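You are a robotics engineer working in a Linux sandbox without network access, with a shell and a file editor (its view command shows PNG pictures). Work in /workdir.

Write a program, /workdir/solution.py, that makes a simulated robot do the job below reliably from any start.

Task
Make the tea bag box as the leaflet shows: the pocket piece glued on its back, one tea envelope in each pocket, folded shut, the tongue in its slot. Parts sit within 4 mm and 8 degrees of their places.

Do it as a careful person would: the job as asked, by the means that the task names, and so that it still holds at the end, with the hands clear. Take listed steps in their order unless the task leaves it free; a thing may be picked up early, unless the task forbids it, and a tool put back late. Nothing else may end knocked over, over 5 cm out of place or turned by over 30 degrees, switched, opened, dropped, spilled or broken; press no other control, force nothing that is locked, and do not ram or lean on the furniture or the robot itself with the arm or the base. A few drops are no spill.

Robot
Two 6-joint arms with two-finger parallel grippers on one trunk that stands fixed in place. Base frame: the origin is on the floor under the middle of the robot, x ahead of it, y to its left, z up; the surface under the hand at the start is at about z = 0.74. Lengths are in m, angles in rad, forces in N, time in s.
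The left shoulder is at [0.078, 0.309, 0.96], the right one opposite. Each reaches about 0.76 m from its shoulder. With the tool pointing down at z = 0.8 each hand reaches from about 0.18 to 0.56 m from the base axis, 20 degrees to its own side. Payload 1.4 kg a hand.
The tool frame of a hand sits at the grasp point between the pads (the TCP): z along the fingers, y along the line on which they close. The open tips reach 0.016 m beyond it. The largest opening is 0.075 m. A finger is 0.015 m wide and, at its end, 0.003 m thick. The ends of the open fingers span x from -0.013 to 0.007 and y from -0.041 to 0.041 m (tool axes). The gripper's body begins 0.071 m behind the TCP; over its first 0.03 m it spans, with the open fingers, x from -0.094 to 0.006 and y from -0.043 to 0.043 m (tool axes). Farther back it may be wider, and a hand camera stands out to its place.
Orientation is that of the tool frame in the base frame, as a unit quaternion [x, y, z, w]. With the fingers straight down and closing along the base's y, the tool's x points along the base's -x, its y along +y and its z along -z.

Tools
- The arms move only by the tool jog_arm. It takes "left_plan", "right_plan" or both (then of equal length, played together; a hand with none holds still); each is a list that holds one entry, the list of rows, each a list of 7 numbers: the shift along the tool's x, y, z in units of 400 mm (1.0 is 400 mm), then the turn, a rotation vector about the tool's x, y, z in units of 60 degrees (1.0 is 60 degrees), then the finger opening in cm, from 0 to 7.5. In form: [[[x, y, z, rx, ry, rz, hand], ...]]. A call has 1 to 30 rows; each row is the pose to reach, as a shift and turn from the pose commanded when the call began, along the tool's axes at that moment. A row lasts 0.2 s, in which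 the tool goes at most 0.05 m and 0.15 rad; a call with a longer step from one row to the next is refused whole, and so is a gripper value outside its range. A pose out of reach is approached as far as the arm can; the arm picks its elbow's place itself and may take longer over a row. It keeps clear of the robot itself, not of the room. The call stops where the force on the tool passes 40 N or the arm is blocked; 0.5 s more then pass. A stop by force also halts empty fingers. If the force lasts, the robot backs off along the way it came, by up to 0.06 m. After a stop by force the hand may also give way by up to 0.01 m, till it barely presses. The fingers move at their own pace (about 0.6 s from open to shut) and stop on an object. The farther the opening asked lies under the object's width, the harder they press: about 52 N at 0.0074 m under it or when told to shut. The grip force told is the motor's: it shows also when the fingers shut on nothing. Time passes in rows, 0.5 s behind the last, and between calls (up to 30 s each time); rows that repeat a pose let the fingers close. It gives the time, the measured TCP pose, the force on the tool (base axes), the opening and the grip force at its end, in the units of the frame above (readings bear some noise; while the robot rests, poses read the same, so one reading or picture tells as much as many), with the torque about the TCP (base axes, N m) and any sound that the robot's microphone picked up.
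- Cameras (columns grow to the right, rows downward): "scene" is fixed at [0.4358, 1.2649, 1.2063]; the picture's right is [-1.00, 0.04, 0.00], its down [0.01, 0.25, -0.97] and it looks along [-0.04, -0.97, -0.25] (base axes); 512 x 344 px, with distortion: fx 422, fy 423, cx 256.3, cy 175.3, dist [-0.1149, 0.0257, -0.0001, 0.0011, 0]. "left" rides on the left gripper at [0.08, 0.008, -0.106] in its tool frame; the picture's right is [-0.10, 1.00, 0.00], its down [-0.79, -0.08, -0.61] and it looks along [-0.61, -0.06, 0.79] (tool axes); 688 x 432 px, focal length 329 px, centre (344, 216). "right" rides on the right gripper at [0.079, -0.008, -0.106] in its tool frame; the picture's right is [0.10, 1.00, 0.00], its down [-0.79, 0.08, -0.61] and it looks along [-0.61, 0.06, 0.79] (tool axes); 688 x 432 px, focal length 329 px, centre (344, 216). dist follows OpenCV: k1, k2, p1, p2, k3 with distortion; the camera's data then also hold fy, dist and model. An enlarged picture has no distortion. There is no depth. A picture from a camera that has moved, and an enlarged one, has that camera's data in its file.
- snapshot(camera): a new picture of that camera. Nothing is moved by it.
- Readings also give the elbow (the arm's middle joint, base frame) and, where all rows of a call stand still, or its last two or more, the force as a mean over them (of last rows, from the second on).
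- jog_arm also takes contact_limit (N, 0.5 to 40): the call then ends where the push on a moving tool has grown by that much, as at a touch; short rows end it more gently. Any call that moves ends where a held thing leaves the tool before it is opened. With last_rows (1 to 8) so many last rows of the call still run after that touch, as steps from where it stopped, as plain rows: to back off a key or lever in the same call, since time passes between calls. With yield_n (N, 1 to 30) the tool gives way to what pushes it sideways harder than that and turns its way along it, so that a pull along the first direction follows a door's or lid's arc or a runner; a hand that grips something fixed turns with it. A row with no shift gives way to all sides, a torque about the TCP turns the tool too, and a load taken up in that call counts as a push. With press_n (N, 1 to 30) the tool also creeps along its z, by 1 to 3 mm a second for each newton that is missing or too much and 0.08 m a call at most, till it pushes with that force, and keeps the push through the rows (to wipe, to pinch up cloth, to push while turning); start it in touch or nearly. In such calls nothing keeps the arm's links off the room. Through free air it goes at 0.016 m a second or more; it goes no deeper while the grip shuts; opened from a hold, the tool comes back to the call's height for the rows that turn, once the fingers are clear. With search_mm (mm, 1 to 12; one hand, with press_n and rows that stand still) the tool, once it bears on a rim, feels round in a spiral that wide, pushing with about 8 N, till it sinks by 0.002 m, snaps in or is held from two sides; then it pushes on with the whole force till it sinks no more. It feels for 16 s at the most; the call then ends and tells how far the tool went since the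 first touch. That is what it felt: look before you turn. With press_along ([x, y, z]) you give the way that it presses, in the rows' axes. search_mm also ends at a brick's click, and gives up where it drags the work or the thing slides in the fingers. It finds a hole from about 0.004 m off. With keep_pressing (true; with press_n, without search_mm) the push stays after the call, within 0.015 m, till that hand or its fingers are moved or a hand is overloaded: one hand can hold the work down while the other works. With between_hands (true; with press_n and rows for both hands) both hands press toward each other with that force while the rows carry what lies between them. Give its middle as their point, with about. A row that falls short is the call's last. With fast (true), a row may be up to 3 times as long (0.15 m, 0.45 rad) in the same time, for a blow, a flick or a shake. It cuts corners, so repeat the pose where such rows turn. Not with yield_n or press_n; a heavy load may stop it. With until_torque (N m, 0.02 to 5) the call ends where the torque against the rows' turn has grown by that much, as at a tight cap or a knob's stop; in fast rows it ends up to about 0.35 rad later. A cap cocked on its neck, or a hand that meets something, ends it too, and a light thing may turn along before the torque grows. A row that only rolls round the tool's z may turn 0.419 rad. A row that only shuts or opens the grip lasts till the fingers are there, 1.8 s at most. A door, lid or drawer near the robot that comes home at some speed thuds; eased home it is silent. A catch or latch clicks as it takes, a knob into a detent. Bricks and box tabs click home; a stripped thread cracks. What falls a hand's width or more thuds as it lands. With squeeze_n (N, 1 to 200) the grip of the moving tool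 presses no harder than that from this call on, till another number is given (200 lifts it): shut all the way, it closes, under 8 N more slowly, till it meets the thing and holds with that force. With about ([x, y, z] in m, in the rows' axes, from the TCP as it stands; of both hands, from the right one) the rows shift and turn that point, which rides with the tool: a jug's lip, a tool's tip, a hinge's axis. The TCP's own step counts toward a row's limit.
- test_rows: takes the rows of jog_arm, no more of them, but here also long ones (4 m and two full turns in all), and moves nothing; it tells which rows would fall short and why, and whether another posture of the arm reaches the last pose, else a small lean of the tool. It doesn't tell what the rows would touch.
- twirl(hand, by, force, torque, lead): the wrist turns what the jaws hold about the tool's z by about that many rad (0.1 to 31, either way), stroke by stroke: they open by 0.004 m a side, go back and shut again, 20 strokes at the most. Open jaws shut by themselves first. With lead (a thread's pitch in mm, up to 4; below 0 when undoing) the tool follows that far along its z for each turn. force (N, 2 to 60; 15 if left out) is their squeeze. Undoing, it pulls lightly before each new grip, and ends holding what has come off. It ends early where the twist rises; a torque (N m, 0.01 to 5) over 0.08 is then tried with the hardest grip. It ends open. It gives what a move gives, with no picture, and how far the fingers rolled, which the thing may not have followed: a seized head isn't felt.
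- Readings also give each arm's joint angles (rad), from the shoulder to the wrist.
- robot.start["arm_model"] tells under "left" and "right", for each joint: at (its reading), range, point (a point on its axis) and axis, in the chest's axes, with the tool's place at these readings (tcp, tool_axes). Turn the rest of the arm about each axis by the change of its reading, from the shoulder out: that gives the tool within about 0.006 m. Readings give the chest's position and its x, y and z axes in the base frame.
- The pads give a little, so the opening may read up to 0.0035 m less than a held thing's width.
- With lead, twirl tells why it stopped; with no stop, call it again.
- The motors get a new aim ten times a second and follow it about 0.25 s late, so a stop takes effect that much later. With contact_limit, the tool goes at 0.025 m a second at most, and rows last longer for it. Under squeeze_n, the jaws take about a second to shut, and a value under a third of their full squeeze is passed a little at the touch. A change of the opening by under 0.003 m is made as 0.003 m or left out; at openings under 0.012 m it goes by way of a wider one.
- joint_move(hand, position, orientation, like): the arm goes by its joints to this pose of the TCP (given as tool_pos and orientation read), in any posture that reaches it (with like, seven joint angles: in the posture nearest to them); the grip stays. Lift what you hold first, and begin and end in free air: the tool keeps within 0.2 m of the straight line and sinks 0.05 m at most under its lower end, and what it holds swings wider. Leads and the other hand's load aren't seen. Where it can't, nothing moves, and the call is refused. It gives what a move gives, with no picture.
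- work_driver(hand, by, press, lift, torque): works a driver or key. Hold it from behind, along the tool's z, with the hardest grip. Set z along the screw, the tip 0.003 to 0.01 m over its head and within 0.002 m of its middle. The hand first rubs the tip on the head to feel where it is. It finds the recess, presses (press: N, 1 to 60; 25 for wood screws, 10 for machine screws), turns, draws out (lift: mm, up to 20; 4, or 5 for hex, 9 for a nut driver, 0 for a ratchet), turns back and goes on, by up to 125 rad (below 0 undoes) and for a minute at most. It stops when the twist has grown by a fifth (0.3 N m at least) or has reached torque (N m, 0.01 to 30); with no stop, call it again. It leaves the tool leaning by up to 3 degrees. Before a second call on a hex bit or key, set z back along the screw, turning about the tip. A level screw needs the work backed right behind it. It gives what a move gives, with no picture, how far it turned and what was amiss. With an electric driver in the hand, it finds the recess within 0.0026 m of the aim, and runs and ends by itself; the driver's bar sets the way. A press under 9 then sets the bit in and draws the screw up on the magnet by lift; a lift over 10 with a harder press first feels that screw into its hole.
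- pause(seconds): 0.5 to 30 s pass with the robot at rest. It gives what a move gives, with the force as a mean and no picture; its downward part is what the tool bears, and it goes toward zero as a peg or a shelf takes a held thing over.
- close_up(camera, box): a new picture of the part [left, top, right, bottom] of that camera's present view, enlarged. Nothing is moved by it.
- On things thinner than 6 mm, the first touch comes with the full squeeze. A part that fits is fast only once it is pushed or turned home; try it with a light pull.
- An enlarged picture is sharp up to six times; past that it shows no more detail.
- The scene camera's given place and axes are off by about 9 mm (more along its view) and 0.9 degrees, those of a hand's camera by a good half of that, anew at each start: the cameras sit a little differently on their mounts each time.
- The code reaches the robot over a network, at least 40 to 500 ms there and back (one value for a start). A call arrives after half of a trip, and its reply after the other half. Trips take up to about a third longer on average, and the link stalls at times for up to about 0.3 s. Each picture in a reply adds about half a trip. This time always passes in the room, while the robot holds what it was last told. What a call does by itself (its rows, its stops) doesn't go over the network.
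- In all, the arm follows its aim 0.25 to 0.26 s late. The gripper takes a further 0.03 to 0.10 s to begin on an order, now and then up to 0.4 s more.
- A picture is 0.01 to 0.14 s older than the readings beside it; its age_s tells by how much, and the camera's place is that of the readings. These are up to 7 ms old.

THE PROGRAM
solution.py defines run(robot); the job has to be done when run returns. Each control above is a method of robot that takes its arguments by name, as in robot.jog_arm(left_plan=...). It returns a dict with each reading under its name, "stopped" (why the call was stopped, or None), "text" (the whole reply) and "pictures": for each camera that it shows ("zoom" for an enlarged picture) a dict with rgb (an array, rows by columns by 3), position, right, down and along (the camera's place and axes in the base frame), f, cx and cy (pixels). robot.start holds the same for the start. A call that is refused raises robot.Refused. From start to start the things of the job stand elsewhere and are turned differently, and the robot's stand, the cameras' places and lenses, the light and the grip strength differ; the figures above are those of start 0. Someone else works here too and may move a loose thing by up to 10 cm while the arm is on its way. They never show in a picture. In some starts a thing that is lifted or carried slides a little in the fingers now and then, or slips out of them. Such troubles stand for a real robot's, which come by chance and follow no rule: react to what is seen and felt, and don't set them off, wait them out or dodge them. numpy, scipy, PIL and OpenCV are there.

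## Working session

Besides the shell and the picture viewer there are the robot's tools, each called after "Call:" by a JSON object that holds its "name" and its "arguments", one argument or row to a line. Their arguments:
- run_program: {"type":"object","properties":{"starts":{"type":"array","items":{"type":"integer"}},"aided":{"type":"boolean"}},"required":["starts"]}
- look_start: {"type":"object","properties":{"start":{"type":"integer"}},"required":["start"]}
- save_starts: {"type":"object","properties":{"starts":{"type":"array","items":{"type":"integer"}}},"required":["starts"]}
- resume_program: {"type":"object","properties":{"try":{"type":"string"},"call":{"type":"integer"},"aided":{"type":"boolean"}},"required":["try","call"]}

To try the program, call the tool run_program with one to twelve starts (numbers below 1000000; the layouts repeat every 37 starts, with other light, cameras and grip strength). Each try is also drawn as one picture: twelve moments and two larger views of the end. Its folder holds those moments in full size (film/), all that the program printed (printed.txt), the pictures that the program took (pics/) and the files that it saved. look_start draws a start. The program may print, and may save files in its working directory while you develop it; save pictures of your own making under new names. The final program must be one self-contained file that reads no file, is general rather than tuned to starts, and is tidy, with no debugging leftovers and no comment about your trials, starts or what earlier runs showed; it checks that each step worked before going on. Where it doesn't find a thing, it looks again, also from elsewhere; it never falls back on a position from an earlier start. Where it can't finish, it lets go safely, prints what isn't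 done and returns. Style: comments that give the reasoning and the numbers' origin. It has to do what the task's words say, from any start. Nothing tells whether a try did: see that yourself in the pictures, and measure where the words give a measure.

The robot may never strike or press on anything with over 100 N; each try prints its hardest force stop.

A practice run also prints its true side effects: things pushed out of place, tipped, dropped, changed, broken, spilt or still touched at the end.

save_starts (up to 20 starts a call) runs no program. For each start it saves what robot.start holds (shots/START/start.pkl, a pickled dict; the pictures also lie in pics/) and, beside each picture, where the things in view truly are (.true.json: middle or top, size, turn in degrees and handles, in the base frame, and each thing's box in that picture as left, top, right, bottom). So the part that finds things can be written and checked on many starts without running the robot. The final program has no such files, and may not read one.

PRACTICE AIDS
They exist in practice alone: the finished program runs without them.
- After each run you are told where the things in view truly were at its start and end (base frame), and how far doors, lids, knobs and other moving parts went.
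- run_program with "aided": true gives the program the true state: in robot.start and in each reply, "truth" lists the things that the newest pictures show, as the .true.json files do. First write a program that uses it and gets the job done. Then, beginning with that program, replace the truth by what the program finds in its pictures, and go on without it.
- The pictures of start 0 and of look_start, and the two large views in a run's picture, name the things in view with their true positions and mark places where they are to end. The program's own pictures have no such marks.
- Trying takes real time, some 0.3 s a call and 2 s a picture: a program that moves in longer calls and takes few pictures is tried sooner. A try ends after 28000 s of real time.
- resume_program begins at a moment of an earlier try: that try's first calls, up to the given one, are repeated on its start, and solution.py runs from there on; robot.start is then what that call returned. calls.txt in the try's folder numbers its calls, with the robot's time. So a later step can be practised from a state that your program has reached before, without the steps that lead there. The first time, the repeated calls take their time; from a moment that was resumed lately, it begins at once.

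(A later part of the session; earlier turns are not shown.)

Call:
{"name": "run_program", "arguments": {
  "starts": [35,72,42,74,75,76,78,79,80,81],
  "aided": true
}}

```text
start 35: the program ran to its end; ended at 1540 s after 1094 calls; force stops 0; side effects: none; picture: runs/106_start35/film.png
truly, at the start (base frame, m): tea bag box middle [0.318, -0.015, 0.741], turned 157.0 degrees; pleated pocket piece middle [0.262, 0.225, 0.792], turned -90.0 degrees; tea envelope middle [0.411, -0.273, 0.782], turned -82.0 degrees; tea envelope middle [0.233, -0.297, 0.782], turned -82.0 degrees; tea envelope middle [0.322, -0.285, 0.782], turned -82.0 degrees; tea bag box bottom middle [0.344, 0.045, 0.741], turned to 0.0 degrees (shut 90.0, open 0.0); tea bag box top middle [0.292, -0.076, 0.741], turned to 0.0 degrees (shut 90.0, open 0.0); tea bag box flap middle [0.278, -0.108, 0.741], turned to 0.0 degrees (shut 90.0, open 0.0); tea bag box tongue middle [0.271, -0.125, 0.741], turned to 0.0 degrees (shut 90.0, open 0.0); tea bag box front middle [0.369, 0.103, 0.741], turned to 0.0 degrees (shut 90.0, open 0.0); sachet board middle [0.322, -0.285, 0.753], turned -82.0 degrees; craft glue middle [0.405, 0.224, 0.814], turned -90.0 degrees; glue board middle [0.32, 0.225, 0.765], turned -90.0 degrees; leaflet middle [0.681, 0.033, 0.873], turned -90.0 degrees
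truly, at the end (base frame, m): tea bag box middle [0.345, -0.041, 0.741], turned -165.0 degrees; pleated pocket piece middle [0.346, -0.04, 0.759], turned -166.0 degrees; tea envelope middle [0.342, -0.032, 0.745], turned -166.0 degrees; tea envelope middle [0.342, -0.032, 0.763], turned -166.0 degrees; craft glue middle [0.404, 0.225, 0.814], turned -90.0 degrees; sachet board middle [0.322, -0.285, 0.753], turned -82.0 degrees; glue board middle [0.32, 0.225, 0.765], turned -90.0 degrees; tea towel middle [0.526, 0.517, 0.761], its own corners [[0.407, 0.588, 0.747], [0.407, 0.432, 0.759], [0.643, 0.446, 0.747], [0.643, 0.587, 0.747]], 32% lying open; linen tray middle [0.525, 0.515, 0.76], turned -90.0 degrees; tea bag box top middle [0.357, -0.085, 0.761], turned to 91.8 degrees (shut 90.0, open 0.0); tea bag box flap middle [0.353, -0.07, 0.781], turned to 86.6 degrees (shut 90.0, open 0.0); tea bag box tongue middle [0.349, -0.055, 0.777], turned to 92.7 degrees (shut 90.0, open 0.0); tea bag box front middle [0.345, -0.04, 0.778], turned to 90.2 degrees (shut 90.0, open 0.0); tea bag box bottom middle [0.334, 0.004, 0.76], turned to 90.5 degrees (shut 90.0, open 0.0)
truly, parts that move: tea bag box bottom turns from 90 (shut) to 0 (open) degrees: 0 at the start, 0 to 90.7 on the way, 90.5 at the end; tea bag box top turns from 90 (shut) to 0 (open) degrees: 0 at the start, 0 to 92.3 on the way, 91.8 at the end; tea bag box flap turns from 90 (shut) to 0 (open) degrees: 0 at the start, -1.1 to 88.5 on the way, 86.6 at the end; tea bag box tongue turns from 90 (shut) to 0 (open) degrees: 0 at the start, 0 to 171.8 on the way, 92.7 at the end; tea bag box front turns from 90 (shut) to 0 (open) degrees: 0 at the start, 0 to 92.8 on the way, 90.2 at the end
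Trying to spread the glue: the bottle is not where it was.
Trying to spread the glue: the bottle is not where it was.
Trying to spread the glue: the bottle is not where it was.
The box is made.

start 72: the program ran to its end; ended at 369 s after 246 calls; force stops 0; side effects: none; picture: runs/106_start72/film.png
truly, at the start (base frame, m): tea bag box middle [0.318, -0.015, 0.741], turned 157.0 degrees; pleated pocket piece middle [0.262, 0.225, 0.792], turned -90.0 degrees; tea envelope middle [0.411, -0.273, 0.782], turned -82.0 degrees; tea envelope middle [0.233, -0.297, 0.782], turned -82.0 degrees; tea envelope middle [0.322, -0.285, 0.782], turned -82.0 degrees; tea bag box bottom middle [0.344, 0.045, 0.741], turned to 0.0 degrees (shut 90.0, open 0.0); tea bag box top middle [0.292, -0.076, 0.741], turned to 0.0 degrees (shut 90.0, open 0.0); tea bag box flap middle [0.278, -0.108, 0.741], turned to 0.0 degrees (shut 90.0, open 0.0); tea bag box tongue middle [0.271, -0.125, 0.741], turned to 0.0 degrees (shut 90.0, open 0.0); tea bag box front middle [0.369, 0.103, 0.741], turned to 0.0 degrees (shut 90.0, open 0.0); sachet board middle [0.322, -0.285, 0.753], turned -82.0 degrees; craft glue middle [0.405, 0.224, 0.814], turned -90.0 degrees; glue board middle [0.32, 0.225, 0.765], turned -90.0 degrees; leaflet middle [0.681, 0.033, 0.873], turned -90.0 degrees
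truly, at the end (base frame, m): tea bag box middle [0.318, -0.015, 0.741], turned 157.0 degrees; pleated pocket piece middle [0.248, 0.093, 0.758], turned -178.0 degrees; tea envelope middle [0.411, -0.273, 0.782], turned -82.0 degrees; tea envelope middle [0.233, -0.297, 0.782], turned -82.0 degrees; tea envelope middle [0.322, -0.285, 0.782], turned -82.0 degrees; craft glue middle [0.405, 0.224, 0.814], turned -90.0 degrees; sachet board middle [0.322, -0.285, 0.753], turned -82.0 degrees; glue board middle [0.32, 0.225, 0.765], turned -90.0 degrees; tea bag box tongue middle [0.271, -0.125, 0.741], turned to 0.0 degrees (shut 90.0, open 0.0); tea towel middle [0.526, 0.517, 0.761], its own corners [[0.407, 0.588, 0.747], [0.407, 0.432, 0.759], [0.643, 0.446, 0.747], [0.643, 0.587, 0.747]], 32% lying open; linen tray middle [0.525, 0.515, 0.76], turned -90.0 degrees; tea bag box flap middle [0.278, -0.108, 0.741], turned to 0.0 degrees (shut 90.0, open 0.0); tea bag box front middle [0.369, 0.103, 0.741], turned to 0.0 degrees (shut 90.0, open 0.0); tea bag box top middle [0.292, -0.076, 0.741], turned to 0.0 degrees (shut 90.0, open 0.0); tea bag box bottom middle [0.344, 0.045, 0.741], turned to 0.0 degrees (shut 90.0, open 0.0)
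truly, parts that move: tea bag box bottom turns from 90 (shut) to 0 (open) degrees: 0 at the start, 0 to 0 on the way, 0 at the end; tea bag box top turns from 90 (shut) to 0 (open) degrees: 0 at the start, 0 to 0 on the way, 0 at the end; tea bag box flap turns from 90 (shut) to 0 (open) degrees: 0 at the start, 0 to 0 on the way, 0 at the end; tea bag box tongue turns from 90 (shut) to 0 (open) degrees: 0 at the start, 0 to 0 on the way, 0 at the end; tea bag box front turns from 90 (shut) to 0 (open) degrees: 0 at the start, 0 to 0 on the way, 0 at the end
Trying to spread the glue: the bottle is not where it was.
Trying to spread the glue: the bottle is not where it was.
Trying to spread the glue: the bottle is not where it was.
Trying to spread the glue: the bottle is not where it was.
Trying to spread the glue: the bottle is not where it was.
Not done: spread the glue; set the pocket piece on the back; put the green envelope in; put the yellow envelope in; put the purple envelope in; slide the envelopes home; fold the box shut.

start 42: the program ran to its end; ended at 1163 s after 976 calls; force stops 0; side effects: none; picture: runs/106_start42/film.png
truly, at the start (base frame, m): tea bag box middle [0.425, 0.023, 0.741], turned -64.0 degrees; pleated pocket piece middle [0.398, 0.274, 0.792], turned -96.0 degrees; tea envelope middle [0.514, -0.204, 0.782], turned -80.0 degrees; tea envelope middle [0.337, -0.236, 0.782], turned -80.0 degrees; tea envelope middle [0.426, -0.22, 0.782], turned -80.0 degrees; sachet board middle [0.426, -0.22, 0.753], turned -80.0 degrees; tea bag box bottom middle [0.367, -0.006, 0.741], turned to 0.0 degrees (shut 90.0, open 0.0); tea bag box front middle [0.31, -0.033, 0.741], turned to 0.0 degrees (shut 90.0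, open 0.0); tea bag box top middle [0.485, 0.052, 0.741], turned to 0.0 degrees (shut 90.0, open 0.0); tea bag box flap middle [0.516, 0.067, 0.741], turned to 0.0 degrees (shut 90.0, open 0.0); tea bag box tongue middle [0.533, 0.076, 0.741], turned to 0.0 degrees (shut 90.0, open 0.0); craft glue middle [0.54, 0.259, 0.814], turned -96.0 degrees; glue board middle [0.456, 0.268, 0.765], turned -96.0 degrees; leaflet middle [0.702, -0.046, 0.873], turned -91.0 degrees
truly, at the end (base frame, m): tea bag box middle [0.308, 0.035, 0.741], turned -179.0 degrees; pleated pocket piece middle [0.309, 0.034, 0.759], turned -179.0 degrees; tea envelope middle [0.31, 0.044, 0.745], turned -179.0 degrees; tea envelope middle [0.307, 0.043, 0.763], turned -180.0 degrees; glue board middle [0.455, 0.268, 0.765], turned -96.0 degrees; sachet board middle [0.425, -0.22, 0.753], turned -80.0 degrees; craft glue middle [0.54, 0.258, 0.814], turned -96.0 degrees; tea bag box bottom middle [0.308, 0.08, 0.76], turned to 91.5 degrees (shut 90.0, open 0.0); tea bag box front middle [0.308, 0.035, 0.778], turned to 89.3 degrees (shut 90.0, open 0.0); tea bag box tongue middle [0.308, 0.018, 0.775], turned to 93.1 degrees (shut 90.0, open 0.0); tea bag box flap middle [0.309, 0.003, 0.78], turned to 92.5 degrees (shut 90.0, open 0.0); tea bag box top middle [0.309, -0.012, 0.761], turned to 89.8 degrees (shut 90.0, open 0.0)
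truly, parts that move: tea bag box bottom turns from 90 (shut) to 0 (open) degrees: 0 at the start, 0 to 91.5 on the way, 91.5 at the end; tea bag box front turns from 90 (shut) to 0 (open) degrees: 0 at the start, 0 to 89.3 on the way, 89.3 at the end; tea bag box top turns from 90 (shut) to 0 (open) degrees: 0 at the start, 0 to 91.4 on the way, 89.8 at the end; tea bag box flap turns from 90 (shut) to 0 (open) degrees: 0 at the start, -1 to 92.5 on the way, 92.5 at the end; tea bag box tongue turns from 90 (shut) to 0 (open) degrees: 0 at the start, 0 to 165.1 on the way, 93.1 at the end
The box is made.

start 74: the program ran to its end; ended at 1911 s after 1189 calls; force stops 0; side effects: none; picture: runs/106_start74/film.png
truly, at the start (base frame, m): tea bag box middle [0.435, 0.03, 0.741], turned 63.0 degrees; pleated pocket piece middle [0.379, 0.334, 0.792], turned -93.0 degrees; tea envelope middle [0.486, -0.25, 0.782], turned -110.0 degrees; tea envelope middle [0.318, -0.187, 0.782], turned -110.0 degrees; tea envelope middle [0.402, -0.218, 0.782], turned -110.0 degrees; sachet board middle [0.402, -0.218, 0.753], turned -110.0 degrees; craft glue middle [0.521, 0.326, 0.814], turned -93.0 degrees; glue board middle [0.436, 0.331, 0.765], turned -93.0 degrees; tea bag box bottom middle [0.493, 0.001, 0.741], turned to 0.0 degrees (shut 90.0, open 0.0); tea bag box top middle [0.376, 0.06, 0.741], turned to 0.0 degrees (shut 90.0, open 0.0); tea bag box front middle [0.549, -0.028, 0.741], turned to 0.0 degrees (shut 90.0, open 0.0); tea bag box flap middle [0.345, 0.075, 0.741], turned to 0.0 degrees (shut 90.0, open 0.0); tea bag box tongue middle [0.327, 0.084, 0.741], turned to 0.0 degrees (shut 90.0, open 0.0); tea towel middle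 [0.576, 0.567, 0.761], its own corners [[0.457, 0.638, 0.747], [0.457, 0.482, 0.759], [0.693, 0.496, 0.747], [0.693, 0.637, 0.747]], 32% lying open; linen tray middle [0.575, 0.565, 0.76], turned -90.0 degrees
truly, at the end (base frame, m): tea bag box middle [0.348, 0.057, 0.741], turned -173.0 degrees; pleated pocket piece middle [0.348, 0.057, 0.759], turned -173.0 degrees; tea envelope middle [0.347, 0.066, 0.763], turned -173.0 degrees; glue board middle [0.436, 0.331, 0.765], turned -93.0 degrees; craft glue middle [0.521, 0.326, 0.814], turned -94.0 degrees; sachet board middle [0.402, -0.218, 0.753], turned -110.0 degrees; tea bag box bottom middle [0.343, 0.102, 0.76], turned to 91.2 degrees (shut 90.0, open 0.0); tea bag box front middle [0.348, 0.058, 0.778], turned to 89.5 degrees (shut 90.0, open 0.0); tea bag box tongue middle [0.35, 0.041, 0.775], turned to 96.1 degrees (shut 90.0, open 0.0); tea bag box flap middle [0.352, 0.027, 0.78], turned to 91.0 degrees (shut 90.0, open 0.0); tea towel middle [0.576, 0.567, 0.761], its own corners [[0.457, 0.638, 0.747], [0.457, 0.482, 0.759], [0.693, 0.496, 0.747], [0.693, 0.637, 0.747]], 32% lying open; linen tray middle [0.575, 0.565, 0.76], turned -90.0 degrees; tea bag box top middle [0.354, 0.012, 0.761], turned to 91.2 degrees (shut 90.0, open 0.0)
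truly, parts that move: tea bag box bottom turns from 90 (shut) to 0 (open) degrees: 0 at the start, 0 to 91.4 on the way, 91.2 at the end; tea bag box top turns from 90 (shut) to 0 (open) degrees: 0 at the start, 0 to 91.6 on the way, 91.2 at the end; tea bag box front turns from 90 (shut) to 0 (open) degrees: 0 at the start, 0 to 89.6 on the way, 89.5 at the end; tea bag box flap turns from 90 (shut) to 0 (open) degrees: 0 at the start, -0.7 to 91.1 on the way, 91 at the end; tea bag box tongue turns from 90 (shut) to 0 (open) degrees: 0 at the start, 0 to 170.5 on the way, 96.1 at the end
Trying to find the things: the pictures of the blank do not agree.
Trying to find the things: the pictures of the blank do not agree.
The box is made.

start 75: the program ran to its end; ended at 1467 s after 1173 calls; force stops 0; side effects: none; picture: runs/106_start75/film.png
truly, at the start (base frame, m): tea bag box middle [0.417, 0.046, 0.741], turned -130.0 degrees; pleated pocket piece middle [0.331, 0.342, 0.792], turned -99.0 degrees; tea envelope middle [0.473, -0.244, 0.782], turned -95.0 degrees; tea envelope middle [0.294, -0.227, 0.782], turned -95.0 degrees; tea envelope middle [0.383, -0.236, 0.782], turned -95.0 degrees; sachet board middle [0.383, -0.236, 0.753], turned -95.0 degrees; craft glue middle [0.472, 0.319, 0.814], turned -99.0 degrees; glue board middle [0.388, 0.333, 0.765], turned -99.0 degrees; tea bag box flap middle [0.493, -0.019, 0.741], turned to 0.0 degrees (shut 90.0, open 0.0); tea bag box tongue middle [0.508, -0.032, 0.741], turned to 0.0 degrees (shut 90.0, open 0.0); tea bag box top middle [0.467, 0.003, 0.741], turned to 0.0 degrees (shut 90.0, open 0.0); tea bag box bottom middle [0.367, 0.088, 0.741], turned to 0.0 degrees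 (shut 90.0, open 0.0); tea bag box front middle [0.319, 0.129, 0.741], turned to 0.0 degrees (shut 90.0, open 0.0); tea towel middle [0.576, 0.567, 0.761], its own corners [[0.457, 0.638, 0.747], [0.457, 0.482, 0.759], [0.693, 0.496, 0.747], [0.693, 0.637, 0.747]], 32% lying open; linen tray middle [0.575, 0.565, 0.76], turned -90.0 degrees; leaflet middle [0.724, -0.022, 0.873], turned -78.0 degrees
truly, at the end (base frame, m): tea bag box middle [0.31, 0.063, 0.741], turned -175.0 degrees; pleated pocket piece middle [0.311, 0.063, 0.759], turned -175.0 degrees; tea envelope middle [0.311, 0.072, 0.745], turned -175.0 degrees; tea envelope middle [0.308, 0.072, 0.763], turned -175.0 degrees; craft glue middle [0.473, 0.319, 0.814], turned -99.0 degrees; glue board middle [0.388, 0.333, 0.765], turned -99.0 degrees; sachet board middle [0.384, -0.236, 0.753], turned -95.0 degrees; tea bag box bottom middle [0.307, 0.109, 0.76], turned to 91.1 degrees (shut 90.0, open 0.0); tea bag box front middle [0.31, 0.064, 0.778], turned to 89.6 degrees (shut 90.0, open 0.0); tea bag box tongue middle [0.312, 0.048, 0.775], turned to 89.2 degrees (shut 90.0, open 0.0); tea bag box flap middle [0.313, 0.033, 0.78], turned to 91.4 degrees (shut 90.0, open 0.0); tea towel middle [0.576, 0.567, 0.761], its own corners [[0.457, 0.638, 0.747], [0.457, 0.482, 0.759], [0.693, 0.496, 0.747], [0.693, 0.637, 0.747]], 32% lying open; linen tray middle [0.575, 0.565, 0.76], turned -90.0 degrees; tea bag box top middle [0.314, 0.018, 0.761], turned to 90.9 degrees (shut 90.0, open 0.0)
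truly, parts that move: tea bag box flap turns from 90 (shut) to 0 (open) degrees: 0 at the start, -0.9 to 91.4 on the way, 91.4 at the end; tea bag box tongue turns from 90 (shut) to 0 (open) degrees: 0 at the start, 0 to 167.9 on the way, 89.2 at the end; tea bag box top turns from 90 (shut) to 0 (open) degrees: 0 at the start, 0 to 91.8 on the way, 90.9 at the end; tea bag box bottom turns from 90 (shut) to 0 (open) degrees: 0 at the start, 0 to 91.2 on the way, 91.1 at the end; tea bag box front turns from 90 (shut) to 0 (open) degrees: 0 at the start, 0 to 89.7 on the way, 89.6 at the end
The box is made.

start 76: the program ran to its end; ended at 1114 s after 1016 calls; force stops 0; side effects: none; picture: runs/106_start76/film.png
truly, at the start (base frame, m): tea bag box middle [0.346, 0.013, 0.741], turned -46.0 degrees; pleated pocket piece middle [0.338, 0.309, 0.792], turned -110.0 degrees; tea envelope middle [0.465, -0.203, 0.782], turned -82.0 degrees; tea envelope middle [0.287, -0.227, 0.782], turned -82.0 degrees; tea envelope middle [0.376, -0.215, 0.782], turned -82.0 degrees; sachet board middle [0.376, -0.215, 0.753], turned -82.0 degrees; tea bag box top middle [0.394, 0.059, 0.741], turned to 0.0 degrees (shut 90.0, open 0.0); tea bag box flap middle [0.419, 0.083, 0.741], turned to 0.0 degrees (shut 90.0, open 0.0); tea bag box bottom middle [0.299, -0.032, 0.741], turned to 0.0 degrees (shut 90.0, open 0.0); tea bag box tongue middle [0.433, 0.096, 0.741], turned to 0.0 degrees (shut 90.0, open 0.0); tea bag box front middle [0.253, -0.076, 0.741], turned to 0.0 degrees (shut 90.0, open 0.0); craft glue middle [0.472, 0.26, 0.814], turned -110.0 degrees; glue board middle [0.392, 0.289, 0.765], turned -110.0 degrees
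truly, at the end (base frame, m): tea bag box middle [0.313, 0.056, 0.741], turned -172.0 degrees; pleated pocket piece middle [0.313, 0.056, 0.759], turned -172.0 degrees; tea envelope middle [0.312, 0.065, 0.763], turned -172.0 degrees; glue board middle [0.392, 0.289, 0.765], turned -110.0 degrees; craft glue middle [0.472, 0.259, 0.814], turned -110.0 degrees; sachet board middle [0.376, -0.215, 0.753], turned -82.0 degrees; tea bag box bottom middle [0.307, 0.101, 0.76], turned to 89.9 degrees (shut 90.0, open 0.0); tea bag box front middle [0.313, 0.057, 0.778], turned to 90.9 degrees (shut 90.0, open 0.0); tea bag box tongue middle [0.315, 0.041, 0.775], turned to 93.8 degrees (shut 90.0, open 0.0); tea bag box flap middle [0.317, 0.026, 0.78], turned to 89.7 degrees (shut 90.0, open 0.0); tea towel middle [0.576, 0.567, 0.761], its own corners [[0.457, 0.638, 0.747], [0.457, 0.482, 0.759], [0.693, 0.496, 0.747], [0.693, 0.637, 0.747]], 32% lying open; linen tray middle [0.575, 0.565, 0.76], turned -90.0 degrees; tea bag box top middle [0.32, 0.011, 0.761], turned to 92.5 degrees (shut 90.0, open 0.0)
truly, parts that move: tea bag box top turns from 90 (shut) to 0 (open) degrees: 0 at the start, 0 to 92.9 on the way, 92.5 at the end; tea bag box flap turns from 90 (shut) to 0 (open) degrees: 0 at the start, -1.3 to 89.8 on the way, 89.7 at the end; tea bag box bottom turns from 90 (shut) to 0 (open) degrees: 0 at the start, 0 to 90.1 on the way, 89.9 at the end; tea bag box tongue turns from 90 (shut) to 0 (open) degrees: 0 at the start, 0 to 169.3 on the way, 93.8 at the end; tea bag box front turns from 90 (shut) to 0 (open) degrees: 0 at the start, 0 to 91 on the way, 90.9 at the end
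The box is made.

start 78: the program ran to its end; ended at 1386 s after 1089 calls; force stops 0; side effects: none; picture: runs/106_start78/film.png
truly, at the start (base frame, m): tea bag box middle [0.431, 0.126, 0.741], turned 125.0 degrees; pleated pocket piece middle [0.358, 0.385, 0.792], turned -100.0 degrees; tea envelope middle [0.519, -0.115, 0.782], turned -88.0 degrees; tea envelope middle [0.339, -0.121, 0.782], turned -88.0 degrees; tea envelope middle [0.429, -0.118, 0.782], turned -88.0 degrees; tea bag box top middle [0.377, 0.088, 0.741], turned to 0.0 degrees (shut 90.0, open 0.0); tea bag box flap middle [0.349, 0.068, 0.741], turned to 0.0 degrees (shut 90.0, open 0.0); tea bag box tongue middle [0.333, 0.057, 0.741], turned to 0.0 degrees (shut 90.0, open 0.0); tea bag box bottom middle [0.485, 0.163, 0.741], turned to 0.0 degrees (shut 90.0, open 0.0); craft glue middle [0.499, 0.361, 0.814], turned -100.0 degrees; tea bag box front middle [0.537, 0.199, 0.741], turned to 0.0 degrees (shut 90.0, open 0.0); glue board middle [0.415, 0.375, 0.765], turned -100.0 degrees; sachet board middle [0.429, -0.118, 0.753], turned -88.0 degrees
truly, at the end (base frame, m): tea bag box middle [0.342, 0.147, 0.741], turned 5.0 degrees; pleated pocket piece middle [0.342, 0.148, 0.759], turned 5.0 degrees; tea envelope middle [0.344, 0.139, 0.763], turned 5.0 degrees; craft glue middle [0.498, 0.361, 0.814], turned -100.0 degrees; glue board middle [0.415, 0.375, 0.765], turned -100.0 degrees; tea bag box flap middle [0.339, 0.178, 0.78], turned to 90.8 degrees (shut 90.0, open 0.0); tea bag box top middle [0.338, 0.193, 0.761], turned to 90.7 degrees (shut 90.0, open 0.0); tea bag box tongue middle [0.34, 0.163, 0.776], turned to 92.0 degrees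 (shut 90.0, open 0.0); tea bag box front middle [0.342, 0.147, 0.778], turned to 89.0 degrees (shut 90.0, open 0.0); tea bag box bottom middle [0.346, 0.102, 0.76], turned to 91.7 degrees (shut 90.0, open 0.0); sachet board middle [0.429, -0.118, 0.753], turned -88.0 degrees
truly, parts that move: tea bag box top turns from 90 (shut) to 0 (open) degrees: 0 at the start, 0 to 91.1 on the way, 90.7 at the end; tea bag box flap turns from 90 (shut) to 0 (open) degrees: 0 at the start, -0.9 to 90.8 on the way, 90.8 at the end; tea bag box tongue turns from 90 (shut) to 0 (open) degrees: 0 at the start, 0 to 170.9 on the way, 92 at the end; tea bag box bottom turns from 90 (shut) to 0 (open) degrees: 0 at the start, 0 to 91.9 on the way, 91.7 at the end; tea bag box front turns from 90 (shut) to 0 (open) degrees: 0 at the start, 0 to 89.6 on the way, 89 at the end
The box is made.

start 79: the program ran to its end; ended at 725 s after 601 calls; force stops 0; side effects: cozy pockets broken; picture: runs/106_start79/film.png
truly, at the start (base frame, m): tea bag box middle [0.425, 0.023, 0.741], turned -64.0 degrees; pleated pocket piece middle [0.398, 0.274, 0.792], turned -96.0 degrees; tea envelope middle [0.514, -0.204, 0.782], turned -80.0 degrees; tea envelope middle [0.337, -0.236, 0.782], turned -80.0 degrees; tea envelope middle [0.426, -0.22, 0.782], turned -80.0 degrees; sachet board middle [0.426, -0.22, 0.753], turned -80.0 degrees; tea bag box front middle [0.31, -0.033, 0.741], turned to 0.0 degrees (shut 90.0, open 0.0); craft glue middle [0.54, 0.259, 0.814], turned -96.0 degrees; glue board middle [0.456, 0.268, 0.765], turned -96.0 degrees; tea bag box bottom middle [0.367, -0.006, 0.741], turned to 0.0 degrees (shut 90.0, open 0.0); tea towel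 middle [0.626, 0.567, 0.761], its own corners [[0.507, 0.638, 0.747], [0.507, 0.482, 0.759], [0.743, 0.496, 0.747], [0.743, 0.637, 0.747]], 32% lying open; linen tray middle [0.625, 0.565, 0.76], turned -90.0 degrees; tea bag box top middle [0.485, 0.052, 0.741], turned to 0.0 degrees (shut 90.0, open 0.0); tea bag box flap middle [0.516, 0.067, 0.741], turned to 0.0 degrees (shut 90.0, open 0.0); leaflet middle [0.702, -0.046, 0.873], turned -91.0 degrees; tea bag box tongue middle [0.533, 0.076, 0.741], turned to 0.0 degrees (shut 90.0, open 0.0)
truly, at the end (base frame, m): tea bag box middle [0.425, 0.023, 0.741], turned -64.0 degrees; pleated pocket piece middle [0.304, 0.16, 0.758], turned 161.0 degrees; tea envelope middle [0.514, -0.204, 0.782], turned -80.0 degrees; tea envelope middle [0.337, -0.236, 0.782], turned -80.0 degrees; tea envelope middle [0.426, -0.22, 0.782], turned -80.0 degrees; glue board middle [0.456, 0.268, 0.765], turned -96.0 degrees; sachet board middle [0.426, -0.22, 0.753], turned -80.0 degrees; craft glue middle [0.54, 0.26, 0.814], turned -96.0 degrees; tea bag box front middle [0.31, -0.033, 0.741], turned to 0.0 degrees (shut 90.0, open 0.0)
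truly, parts that move: tea bag box front turns from 90 (shut) to 0 (open) degrees: 0 at the start, 0 to 0 on the way, 0 at the end; tea bag box bottom turns from 90 (shut) to 0 (open) degrees: 0 at the start, 0 to 0 on the way, 0 at the end; tea bag box top turns from 90 (shut) to 0 (open) degrees: 0 at the start, 0 to 0 on the way, 0 at the end; tea bag box flap turns from 90 (shut) to 0 (open) degrees: 0 at the start, 0 to 0 on the way, 0 at the end; tea bag box tongue turns from 90 (shut) to 0 (open) degrees: 0 at the start, 0 to 0 on the way, 0 at the end
Trying to set the pocket piece on the back: the fingers have missed the piece.
Trying to set the pocket piece on the back: the piece does not keep its place.
Trying to set the pocket piece on the back: no room to take the piece.
Trying to set the pocket piece on the back: no room to fetch the blank.
Trying to set the pocket piece on the back: the piece does not keep its place.
Not done: set the pocket piece on the back; put the green envelope in; put the yellow envelope in; put the purple envelope in; slide the envelopes home; fold the box shut.

start 80: the program ran to its end; ended at 1388 s after 1068 calls; force stops 0; side effects: none; picture: runs/106_start80/film.png
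truly, at the start (base frame, m): tea bag box middle [0.51, 0.035, 0.741], turned -47.0 degrees; pleated pocket piece middle [0.454, 0.349, 0.792], turned -91.0 degrees; tea envelope middle [0.565, -0.205, 0.782], turned -85.0 degrees; tea envelope middle [0.385, -0.22, 0.782], turned -85.0 degrees; tea envelope middle [0.475, -0.212, 0.782], turned -85.0 degrees; tea bag box front middle [0.417, -0.053, 0.741], turned to 0.0 degrees (shut 90.0, open 0.0); sachet board middle [0.475, -0.212, 0.753], turned -85.0 degrees; tea bag box bottom middle [0.463, -0.01, 0.741], turned to 0.0 degrees (shut 90.0, open 0.0); tea bag box top middle [0.558, 0.08, 0.741], turned to 0.0 degrees (shut 90.0, open 0.0); tea bag box flap middle [0.584, 0.104, 0.741], turned to 0.0 degrees (shut 90.0, open 0.0); tea bag box tongue middle [0.598, 0.118, 0.741], turned to 0.0 degrees (shut 90.0, open 0.0); glue board middle [0.512, 0.348, 0.765], turned -91.0 degrees; craft glue middle [0.597, 0.346, 0.814], turned -91.0 degrees
truly, at the end (base frame, m): tea bag box middle [0.353, 0.073, 0.741], turned 174.0 degrees; pleated pocket piece middle [0.354, 0.073, 0.759], turned 174.0 degrees; tea envelope middle [0.354, 0.081, 0.763], turned 174.0 degrees; glue board middle [0.512, 0.348, 0.765], turned -91.0 degrees; sachet board middle [0.475, -0.212, 0.753], turned -85.0 degrees; tea bag box bottom middle [0.358, 0.118, 0.76], turned to 91.3 degrees (shut 90.0, open 0.0); craft glue middle [0.596, 0.346, 0.814], turned -91.0 degrees; tea bag box front middle [0.353, 0.074, 0.778], turned to 89.5 degrees (shut 90.0, open 0.0); tea bag box tongue middle [0.352, 0.057, 0.776], turned to 92.7 degrees (shut 90.0, open 0.0); tea bag box flap middle [0.35, 0.043, 0.78], turned to 90.3 degrees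 (shut 90.0, open 0.0); tea bag box top middle [0.348, 0.028, 0.761], turned to 91.1 degrees (shut 90.0, open 0.0)
truly, parts that move: tea bag box front turns from 90 (shut) to 0 (open) degrees: 0 at the start, 0 to 89.5 on the way, 89.5 at the end; tea bag box bottom turns from 90 (shut) to 0 (open) degrees: 0 at the start, 0 to 91.4 on the way, 91.3 at the end; tea bag box top turns from 90 (shut) to 0 (open) degrees: 0 at the start, 0 to 91.6 on the way, 91.1 at the end; tea bag box flap turns from 90 (shut) to 0 (open) degrees: 0 at the start, -0.7 to 90.3 on the way, 90.3 at the end; tea bag box tongue turns from 90 (shut) to 0 (open) degrees: 0 at the start, 0 to 166 on the way, 92.7 at the end
The box is made.

start 81: the program ran to its end; ended at 1444 s after 1091 calls; force stops 0; side effects: none; picture: runs/106_start81/film.png
truly, at the start (base frame, m): tea bag box middle [0.365, -0.049, 0.741], turned -110.0 degrees; pleated pocket piece middle [0.269, 0.248, 0.792], turned -85.0 degrees; tea envelope middle [0.422, -0.286, 0.782], turned -89.0 degrees; tea envelope middle [0.242, -0.29, 0.782], turned -89.0 degrees; tea envelope middle [0.332, -0.288, 0.782], turned -89.0 degrees; tea bag box front middle [0.244, -0.004, 0.741], turned to 0.0 degrees (shut 90.0, open 0.0); tea bag box bottom middle [0.304, -0.026, 0.741], turned to 0.0 degrees (shut 90.0, open 0.0); tea bag box top middle [0.427, -0.071, 0.741], turned to 0.0 degrees (shut 90.0, open 0.0); sachet board middle [0.332, -0.288, 0.753], turned -89.0 degrees; tea bag box flap middle [0.459, -0.083, 0.741], turned to 0.0 degrees (shut 90.0, open 0.0); tea bag box tongue middle [0.477, -0.09, 0.741], turned to 0.0 degrees (shut 90.0, open 0.0); craft glue middle [0.411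, 0.26, 0.814], turned -85.0 degrees; glue board middle [0.327, 0.253, 0.765], turned -85.0 degrees; leaflet middle [0.701, -0.085, 0.873], turned -96.0 degrees
truly, at the end (base frame, m): tea bag box middle [0.329, -0.05, 0.741], turned 10.0 degrees; pleated pocket piece middle [0.33, -0.05, 0.759], turned 10.0 degrees; tea envelope middle [0.332, -0.059, 0.763], turned 10.0 degrees; craft glue middle [0.41, 0.26, 0.814], turned -87.0 degrees; sachet board middle [0.332, -0.288, 0.753], turned -89.0 degrees; glue board middle [0.327, 0.253, 0.765], turned -85.0 degrees; linen tray middle [0.525, 0.515, 0.76], turned -90.0 degrees; tea bag box bottom middle [0.337, -0.095, 0.76], turned to 91.2 degrees (shut 90.0, open 0.0); tea bag box front middle [0.329, -0.051, 0.778], turned to 89.6 degrees (shut 90.0, open 0.0); tea bag box tongue middle [0.327, -0.035, 0.776], turned to 95.0 degrees (shut 90.0, open 0.0); tea bag box flap middle [0.324, -0.021, 0.78], turned to 90.1 degrees (shut 90.0, open 0.0); tea bag box top middle [0.322, -0.005, 0.761], turned to 91.3 degrees (shut 90.0, open 0.0)
truly, parts that move: tea bag box front turns from 90 (shut) to 0 (open) degrees: 0 at the start, 0 to 90.3 on the way, 89.6 at the end; tea bag box bottom turns from 90 (shut) to 0 (open) degrees: 0 at the start, 0 to 91.3 on the way, 91.2 at the end; tea bag box top turns from 90 (shut) to 0 (open) degrees: 0 at the start, 0 to 91.7 on the way, 91.3 at the end; tea bag box flap turns from 90 (shut) to 0 (open) degrees: 0 at the start, -1.1 to 90.2 on the way, 90.1 at the end; tea bag box tongue turns from 90 (shut) to 0 (open) degrees: 0 at the start, 0 to 168.7 on the way, 95 at the end
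The box is made.
```

```bash
cd /workdir && ./s 106 2>&1 | head -60 && cp -r src src_ctx19_a
```

```text
== 106_start35
#157 t276 TROUBLE spread the glue the bottle is not where it was box=[318. -15. 741.]/157.0/0 piece=[247.  94. 758.]/-178.0/0 envelope=[ 411. -273.  782.]/-82.0/90 envelo
#177 t304 TROUBLE spread the glue the bottle is not where it was box=[318. -15. 741.]/157.0/0 piece=[247.  94. 758.]/-178.0/0 envelope=[ 411. -273.  782.]/-82.0/90 envelo
#312 t476 TROUBLE spread the glue the bottle is not where it was box=[318. -15. 741.]/157.0/0 piece=[247.  94. 758.]/-178.0/0 envelope=[ 411. -273.  782.]/-82.0/90 envelo
#407 t594 PIECE OFFSET aimed [-0.11 -0.63 7.23] camera end 0.117 dropped ([-0.1 -0.6 -0.7] mm, [ 0.  -0.1 -0.1] deg)
#1076 t1508    !! ['heard: click']
#1082 t1514   shut 0.0 0.8534 1 box=[346. -44. 741.]/-166.0/0 front=90.2 bottom=90.5 tongue=92.7 flap=86.6 top=91.8
#1085 t1520   shut 0.0 0.8 1 box=[345. -41. 741.]/-165.0/0 flap=86.6 tongue=92.7 front=90.2 top=91.8 bottom=90.5
#1094 t1540 end cpu 103.8413
#1085 t1520 DONE fold the box shut box=[345. -41. 741.]/-165
== 106_start42
#359 t455 PIECE OFFSET aimed [-0.18 0.01 7.52] camera end 0.1135 dropped ([ 0.1  0.  -0.2] mm, [0.  0.  0.2] deg)
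#957 t1134    !! ['heard: click']
#964 t1141   shut 0.0 0.8198 1 box=[308.  34. 741.]/-179.0/0 front=89.3 bottom=91.5 tongue=93.1 flap=92.5 top=89.8
#968 t1147   shut 0.0 0.7949 1 box=[308.  35. 741.]/-179.0/0 flap=92.5 tongue=93.1 front=89.3 top=89.8 bottom=91.5
#976 t1162 end cpu 76.4651
#968 t1147 DONE fold the box shut box=[308.  35. 741.]/-179.
== 106_start72
#153 t252 TROUBLE spread the glue the bottle is not where it was box=[318. -15. 741.]/157.0/0 piece=[248.  93. 758.]/-178.0/0 envelope=[ 411. -273.  782.]/-82.0/90 envelo
#175 t280 TROUBLE spread the glue the bottle is not where it was box=[318. -15. 741.]/157.0/0 piece=[248.  93. 758.]/-178.0/0 envelope=[ 411. -273.  782.]/-82.0/90 envelo
#196 t306 TROUBLE spread the glue the bottle is not where it was box=[318. -15. 741.]/157.0/0 piece=[248.  93. 758.]/-178.0/0 envelope=[ 411. -273.  782.]/-82.0/90 envelo
#218 t334 TROUBLE spread the glue the bottle is not where it was box=[318. -15. 741.]/157.0/0 piece=[248.  93. 758.]/-178.0/0 envelope=[ 411. -273.  782.]/-82.0/90 envelo
#239 t360 TROUBLE spread the glue the bottle is not where it was box=[318. -15. 741.]/157.0/0 piece=[248.  93. 758.]/-178.0/0 envelope=[ 411. -273.  782.]/-82.0/90 envelo
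#246 t369 end cpu 33.2549
#146 t244 DONE lay the pocket piece ready box=[318. -15. 741
== 106_start74
#103 t204 TROUBLE find the things the pictures of the blank do not agree box=[435.  30. 741.]/63.0/0 piece=[379. 334. 792.]/-93.0/90 envelope=[ 486. -250.  782.]/-110.0/9
#212 t425 TROUBLE find the things the pictures of the blank do not agree box=[435.  30. 741.]/63.0/0 piece=[379. 334. 792.]/-93.0/90 envelope=[ 486. -250.  782.]/-110.0/9
#561 t991 PIECE OFFSET aimed [-0.2 -0.12 6.68] camera end -0.0848 dropped ([-0.2 -0.1 -0. ] mm, [-0.  -0.1  0.1] deg)
#1172 t1880    !! ['heard: click']
#1179 t1888   shut 0.0 0.823 1 box=[348.  57. 741.]/-173.0/0 front=89.5 bottom=91.2 tongue=96.1 flap=91.0 top=91.2
#1182 t1894   shut 0.0 0.8288 1 box=[348.  57. 741.]/-173.0/0 flap=91.0 tongue=96.1 front=89.5 top=91.2 bottom=91.2
#1189 t1911 end cpu 114.0238
#1182 t1894 DONE fold the box shut box=[348.  57. 741.]/-173
== 106_start75
#536 t680 PIECE OFFSET aimed [-0.09 -0.32 7.18] camera end 0.1037 dropped ([-0.1 -0.3  0.7] mm, [-0.  -0.2  0.1] deg)
#1150 t1433    !! ['heard: click']
#1163 t1446   shut 0.0 0.8333 1 box=[310.  63. 741.]/-175.0/0 bottom=91.1 front=89.6 tongue=89.2 flap=91.4 top=90.9
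#1166 t1451   shut 0.0 0.825 1 box=[310.  63. 741.]/-175.0/0 flap=91.4 tongue=89.2 front=89.6 top=90.9 bottom=91.1
#1173 t1467 end cpu 78.7047
#1166 t1451 DONE fold the box shut box=[310.  63. 741.]/-175
== 106_start76
#374 t416 PIECE OFFSET aimed [0.21 0.59 7.27] camera end -0.0935 dropped ([ 0.5  0.6 -0.9] mm, [-0.  -0.1  0.1] deg)
#998 t1088    !! ['heard: click']
#1006 t1095   shut 0.0 0.8378 1 box=[313.  55. 741.]/-172.0/0 front=90.9 bottom=89.9 tongue=93.8 flap=89.7 top=92.5
#1009 t1100   shut 0.0 0.8037 1 box=[313.  56. 741.]/-172.0/0 flap=89.7 tongue=93.8 front=90.9 top=92.5 bottom=89.9
#1016 t1114 end cpu 78.1907
#1009 t1100 DONE fold the box shut box=[313.  56. 741.]/-172
== 106_start78
#360 t491 PIECE OFFSET aimed [-0.18 0.25 6.46] camera end -0.0771 dropped ([-0.5  0.3 -0.6] mm, [0.  0.3 0.2] deg)
#1068 t1355    !! ['heard: click']
#1079 t1366   shut 0.0 0.8305 1 box=[341. 150. 741.]/6.0/0 bottom=91.7 front=89.0 tongue=92.0 flap=90.8 top=90.7
#1082 t1371   shut 0.0 0.8348 1 box=[342. 147. 741.]/5.0/0 flap=90.8 tongue=92.0 front=89.0 top=90.7 bottom=91.7
#1089 t1386 end cpu 75.8812
#1082 t1371 DONE fold the box shut box=[342. 147. 741.]/5.0/
== 106_start79
#306 t390    !! ['heard: crack', 'stopped in row 2 (left hand): the held thing left the tool; the commanded pose is now the measured one']
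#306 t390 TROUBLE set the pocket piece on the back the fingers have missed the piece box=[425.  23. 741.]/-64.0/0 piece=[304. 160. 758.]/161.0/0 envelope=[ 514. -204.  78
#336 t428 TROUBLE set the pocket piece on the back the piece does not keep its place  [File "solution.py", line 1377, in take', '    grip = self.approach(arm, name, grips
#379 t492 TROUBLE set the pocket piece on the back no room to take the piece  [File "solution.py", line 1346, in approach', '    grip = first_good(grips, lambda g: self.g
```

```bash
cd /workdir && ls runs/106_start72 && grep -n -i -E "bottle|attempt|glue" runs/106_start72/out.txt | cut -c1-220 | head -60
```

```text
calls.txt
ck_s1.pkl
ck_s2.pkl
film
film.png
log.pkl
out.txt
pics
printed.txt
solution.py
32:#102 t179   ease look at the bottle 2.7224
33:#105 t182   sight bottle 0.7882 ([394.8 229.7 762. ] mm, [ 0.1  0.2 -0.2] deg) [-1.88 -0.58 2.04]
47:#122 t204 DONE find the things box=[318. -15. 741.]/157.0/0 piece=[262. 225. 792.]/-90.0/90 envelope=[ 411. -273.  782.]/-82.0/90 envelope=[ 233. -297.  782.]/-82.0/90 envelope=[ 322. -285.  782.]/-82.0/90 glue=[405. 
57:#146 t244 DONE lay the pocket piece ready box=[318. -15. 741.]/157.0/0 piece=[248.  93. 758.]/-178.0/0 envelope=[ 411. -273.  782.]/-82.0/90 envelope=[ 233. -297.  782.]/-82.0/90 envelope=[ 322. -285.  782.]/-82.0/90 
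59:#146 t244   ease look at the bottle 3.0236
60:#149 t248   sight bottle 0.7901 ([394.8 229.4 762.4] mm, [ 0.   0.2 -0.2] deg) [ 0.04 -0.3 0.38]
61:#149 t248   ease take the bottle 2.0687
62:#153 t252   sight bottle 0.4634 ([391.9 229.7 760. ] mm, [ 0.1  0.  -2.7] deg) [-2.92 0.29 -2.42]
63:#153 t252 TROUBLE spread the glue the bottle is not where it was box=[318. -15. 741.]/157.0/0 piece=[248.  93. 758.]/-178.0/0 envelope=[ 411. -273.  782.]/-82.0/90 envelope=[ 233. -297.  782.]/-82.0/90 envelope=[ 322.
65:#167 t271   ease look at the bottle 3.0236
66:#171 t276   sight bottle 0.7073 ([395.2 230.2 761.8] mm, [ 0.1  0.2 -0.3] deg) [ 0.42 0.81 -0.64]
67:#171 t276   ease take the bottle 2.0679
68:#175 t280   sight bottle 0.4737 ([391.7 230.1 760. ] mm, [ 0.   0.  -2.9] deg) [-3.56 -0.09 -1.76]
69:#175 t280 TROUBLE spread the glue the bottle is not where it was box=[318. -15. 741.]/157.0/0 piece=[248.  93. 758.]/-178.0/0 envelope=[ 411. -273.  782.]/-82.0/90 envelope=[ 233. -297.  782.]/-82.0/90 envelope=[ 322.
71:#189 t299   ease look at the bottle 3.024
72:#192 t302   sight bottle 0.8025 ([394.8 230.3 762.3] mm, [ 0.1  0.2 -0.3] deg) [-0.43 0.09 0.52]
73:#192 t302   ease take the bottle 2.0677
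74:#196 t306   sight bottle 0.488 ([391.7 229.7 760. ] mm, [ 0.1 -0.  -3.3] deg) [-3.07 -0.62 -2.26]
75:#196 t306 TROUBLE spread the glue the bottle is not where it was box=[318. -15. 741.]/157.0/0 piece=[248.  93. 758.]/-178.0/0 envelope=[ 411. -273.  782.]/-82.0/90 envelope=[ 233. -297.  782.]/-82.0/90 envelope=[ 322.
77:#212 t327   ease look at the bottle 3.0239
78:#215 t331   sight bottle 0.75 ([394.9 230.3 762.1] mm, [ 0.1  0.2 -0.3] deg) [ 0.07 -0.01 -0.21]
79:#215 t331   ease take the bottle 2.0678
80:#218 t334   sight bottle 0.475 ([392.  229.7 760. ] mm, [ 0.1 -0.   0.3] deg) [-2.85 -0.61 -2.06]
81:#218 t334 TROUBLE spread the glue the bottle is not where it was box=[318. -15. 741.]/157.0/0 piece=[248.  93. 758.]/-178.0/0 envelope=[ 411. -273.  782.]/-82.0/90 envelope=[ 233. -297.  782.]/-82.0/90 envelope=[ 322.
83:#231 t351   ease look at the bottle 3.0238
84:#235 t356   sight bottle 0.747 ([394.6 230.9 762.7] mm, [ 0.1  0.2 -0.4] deg) [-0.24 0.58 0.57]
85:#235 t356   ease take the bottle 2.0672
86:#239 t360   sight bottle 0.44 ([392.  230.8 760. ] mm, [ 0.2 -0.  -0.6] deg) [-2.65 -0.1 -2.66]
87:#239 t360 TROUBLE spread the glue the bottle is not where it was box=[318. -15. 741.]/157.0/0 piece=[248.  93. 758.]/-178.0/0 envelope=[ 411. -273.  782.]/-82.0/90 envelope=[ 233. -297.  782.]/-82.0/90 envelope=[ 322.
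```

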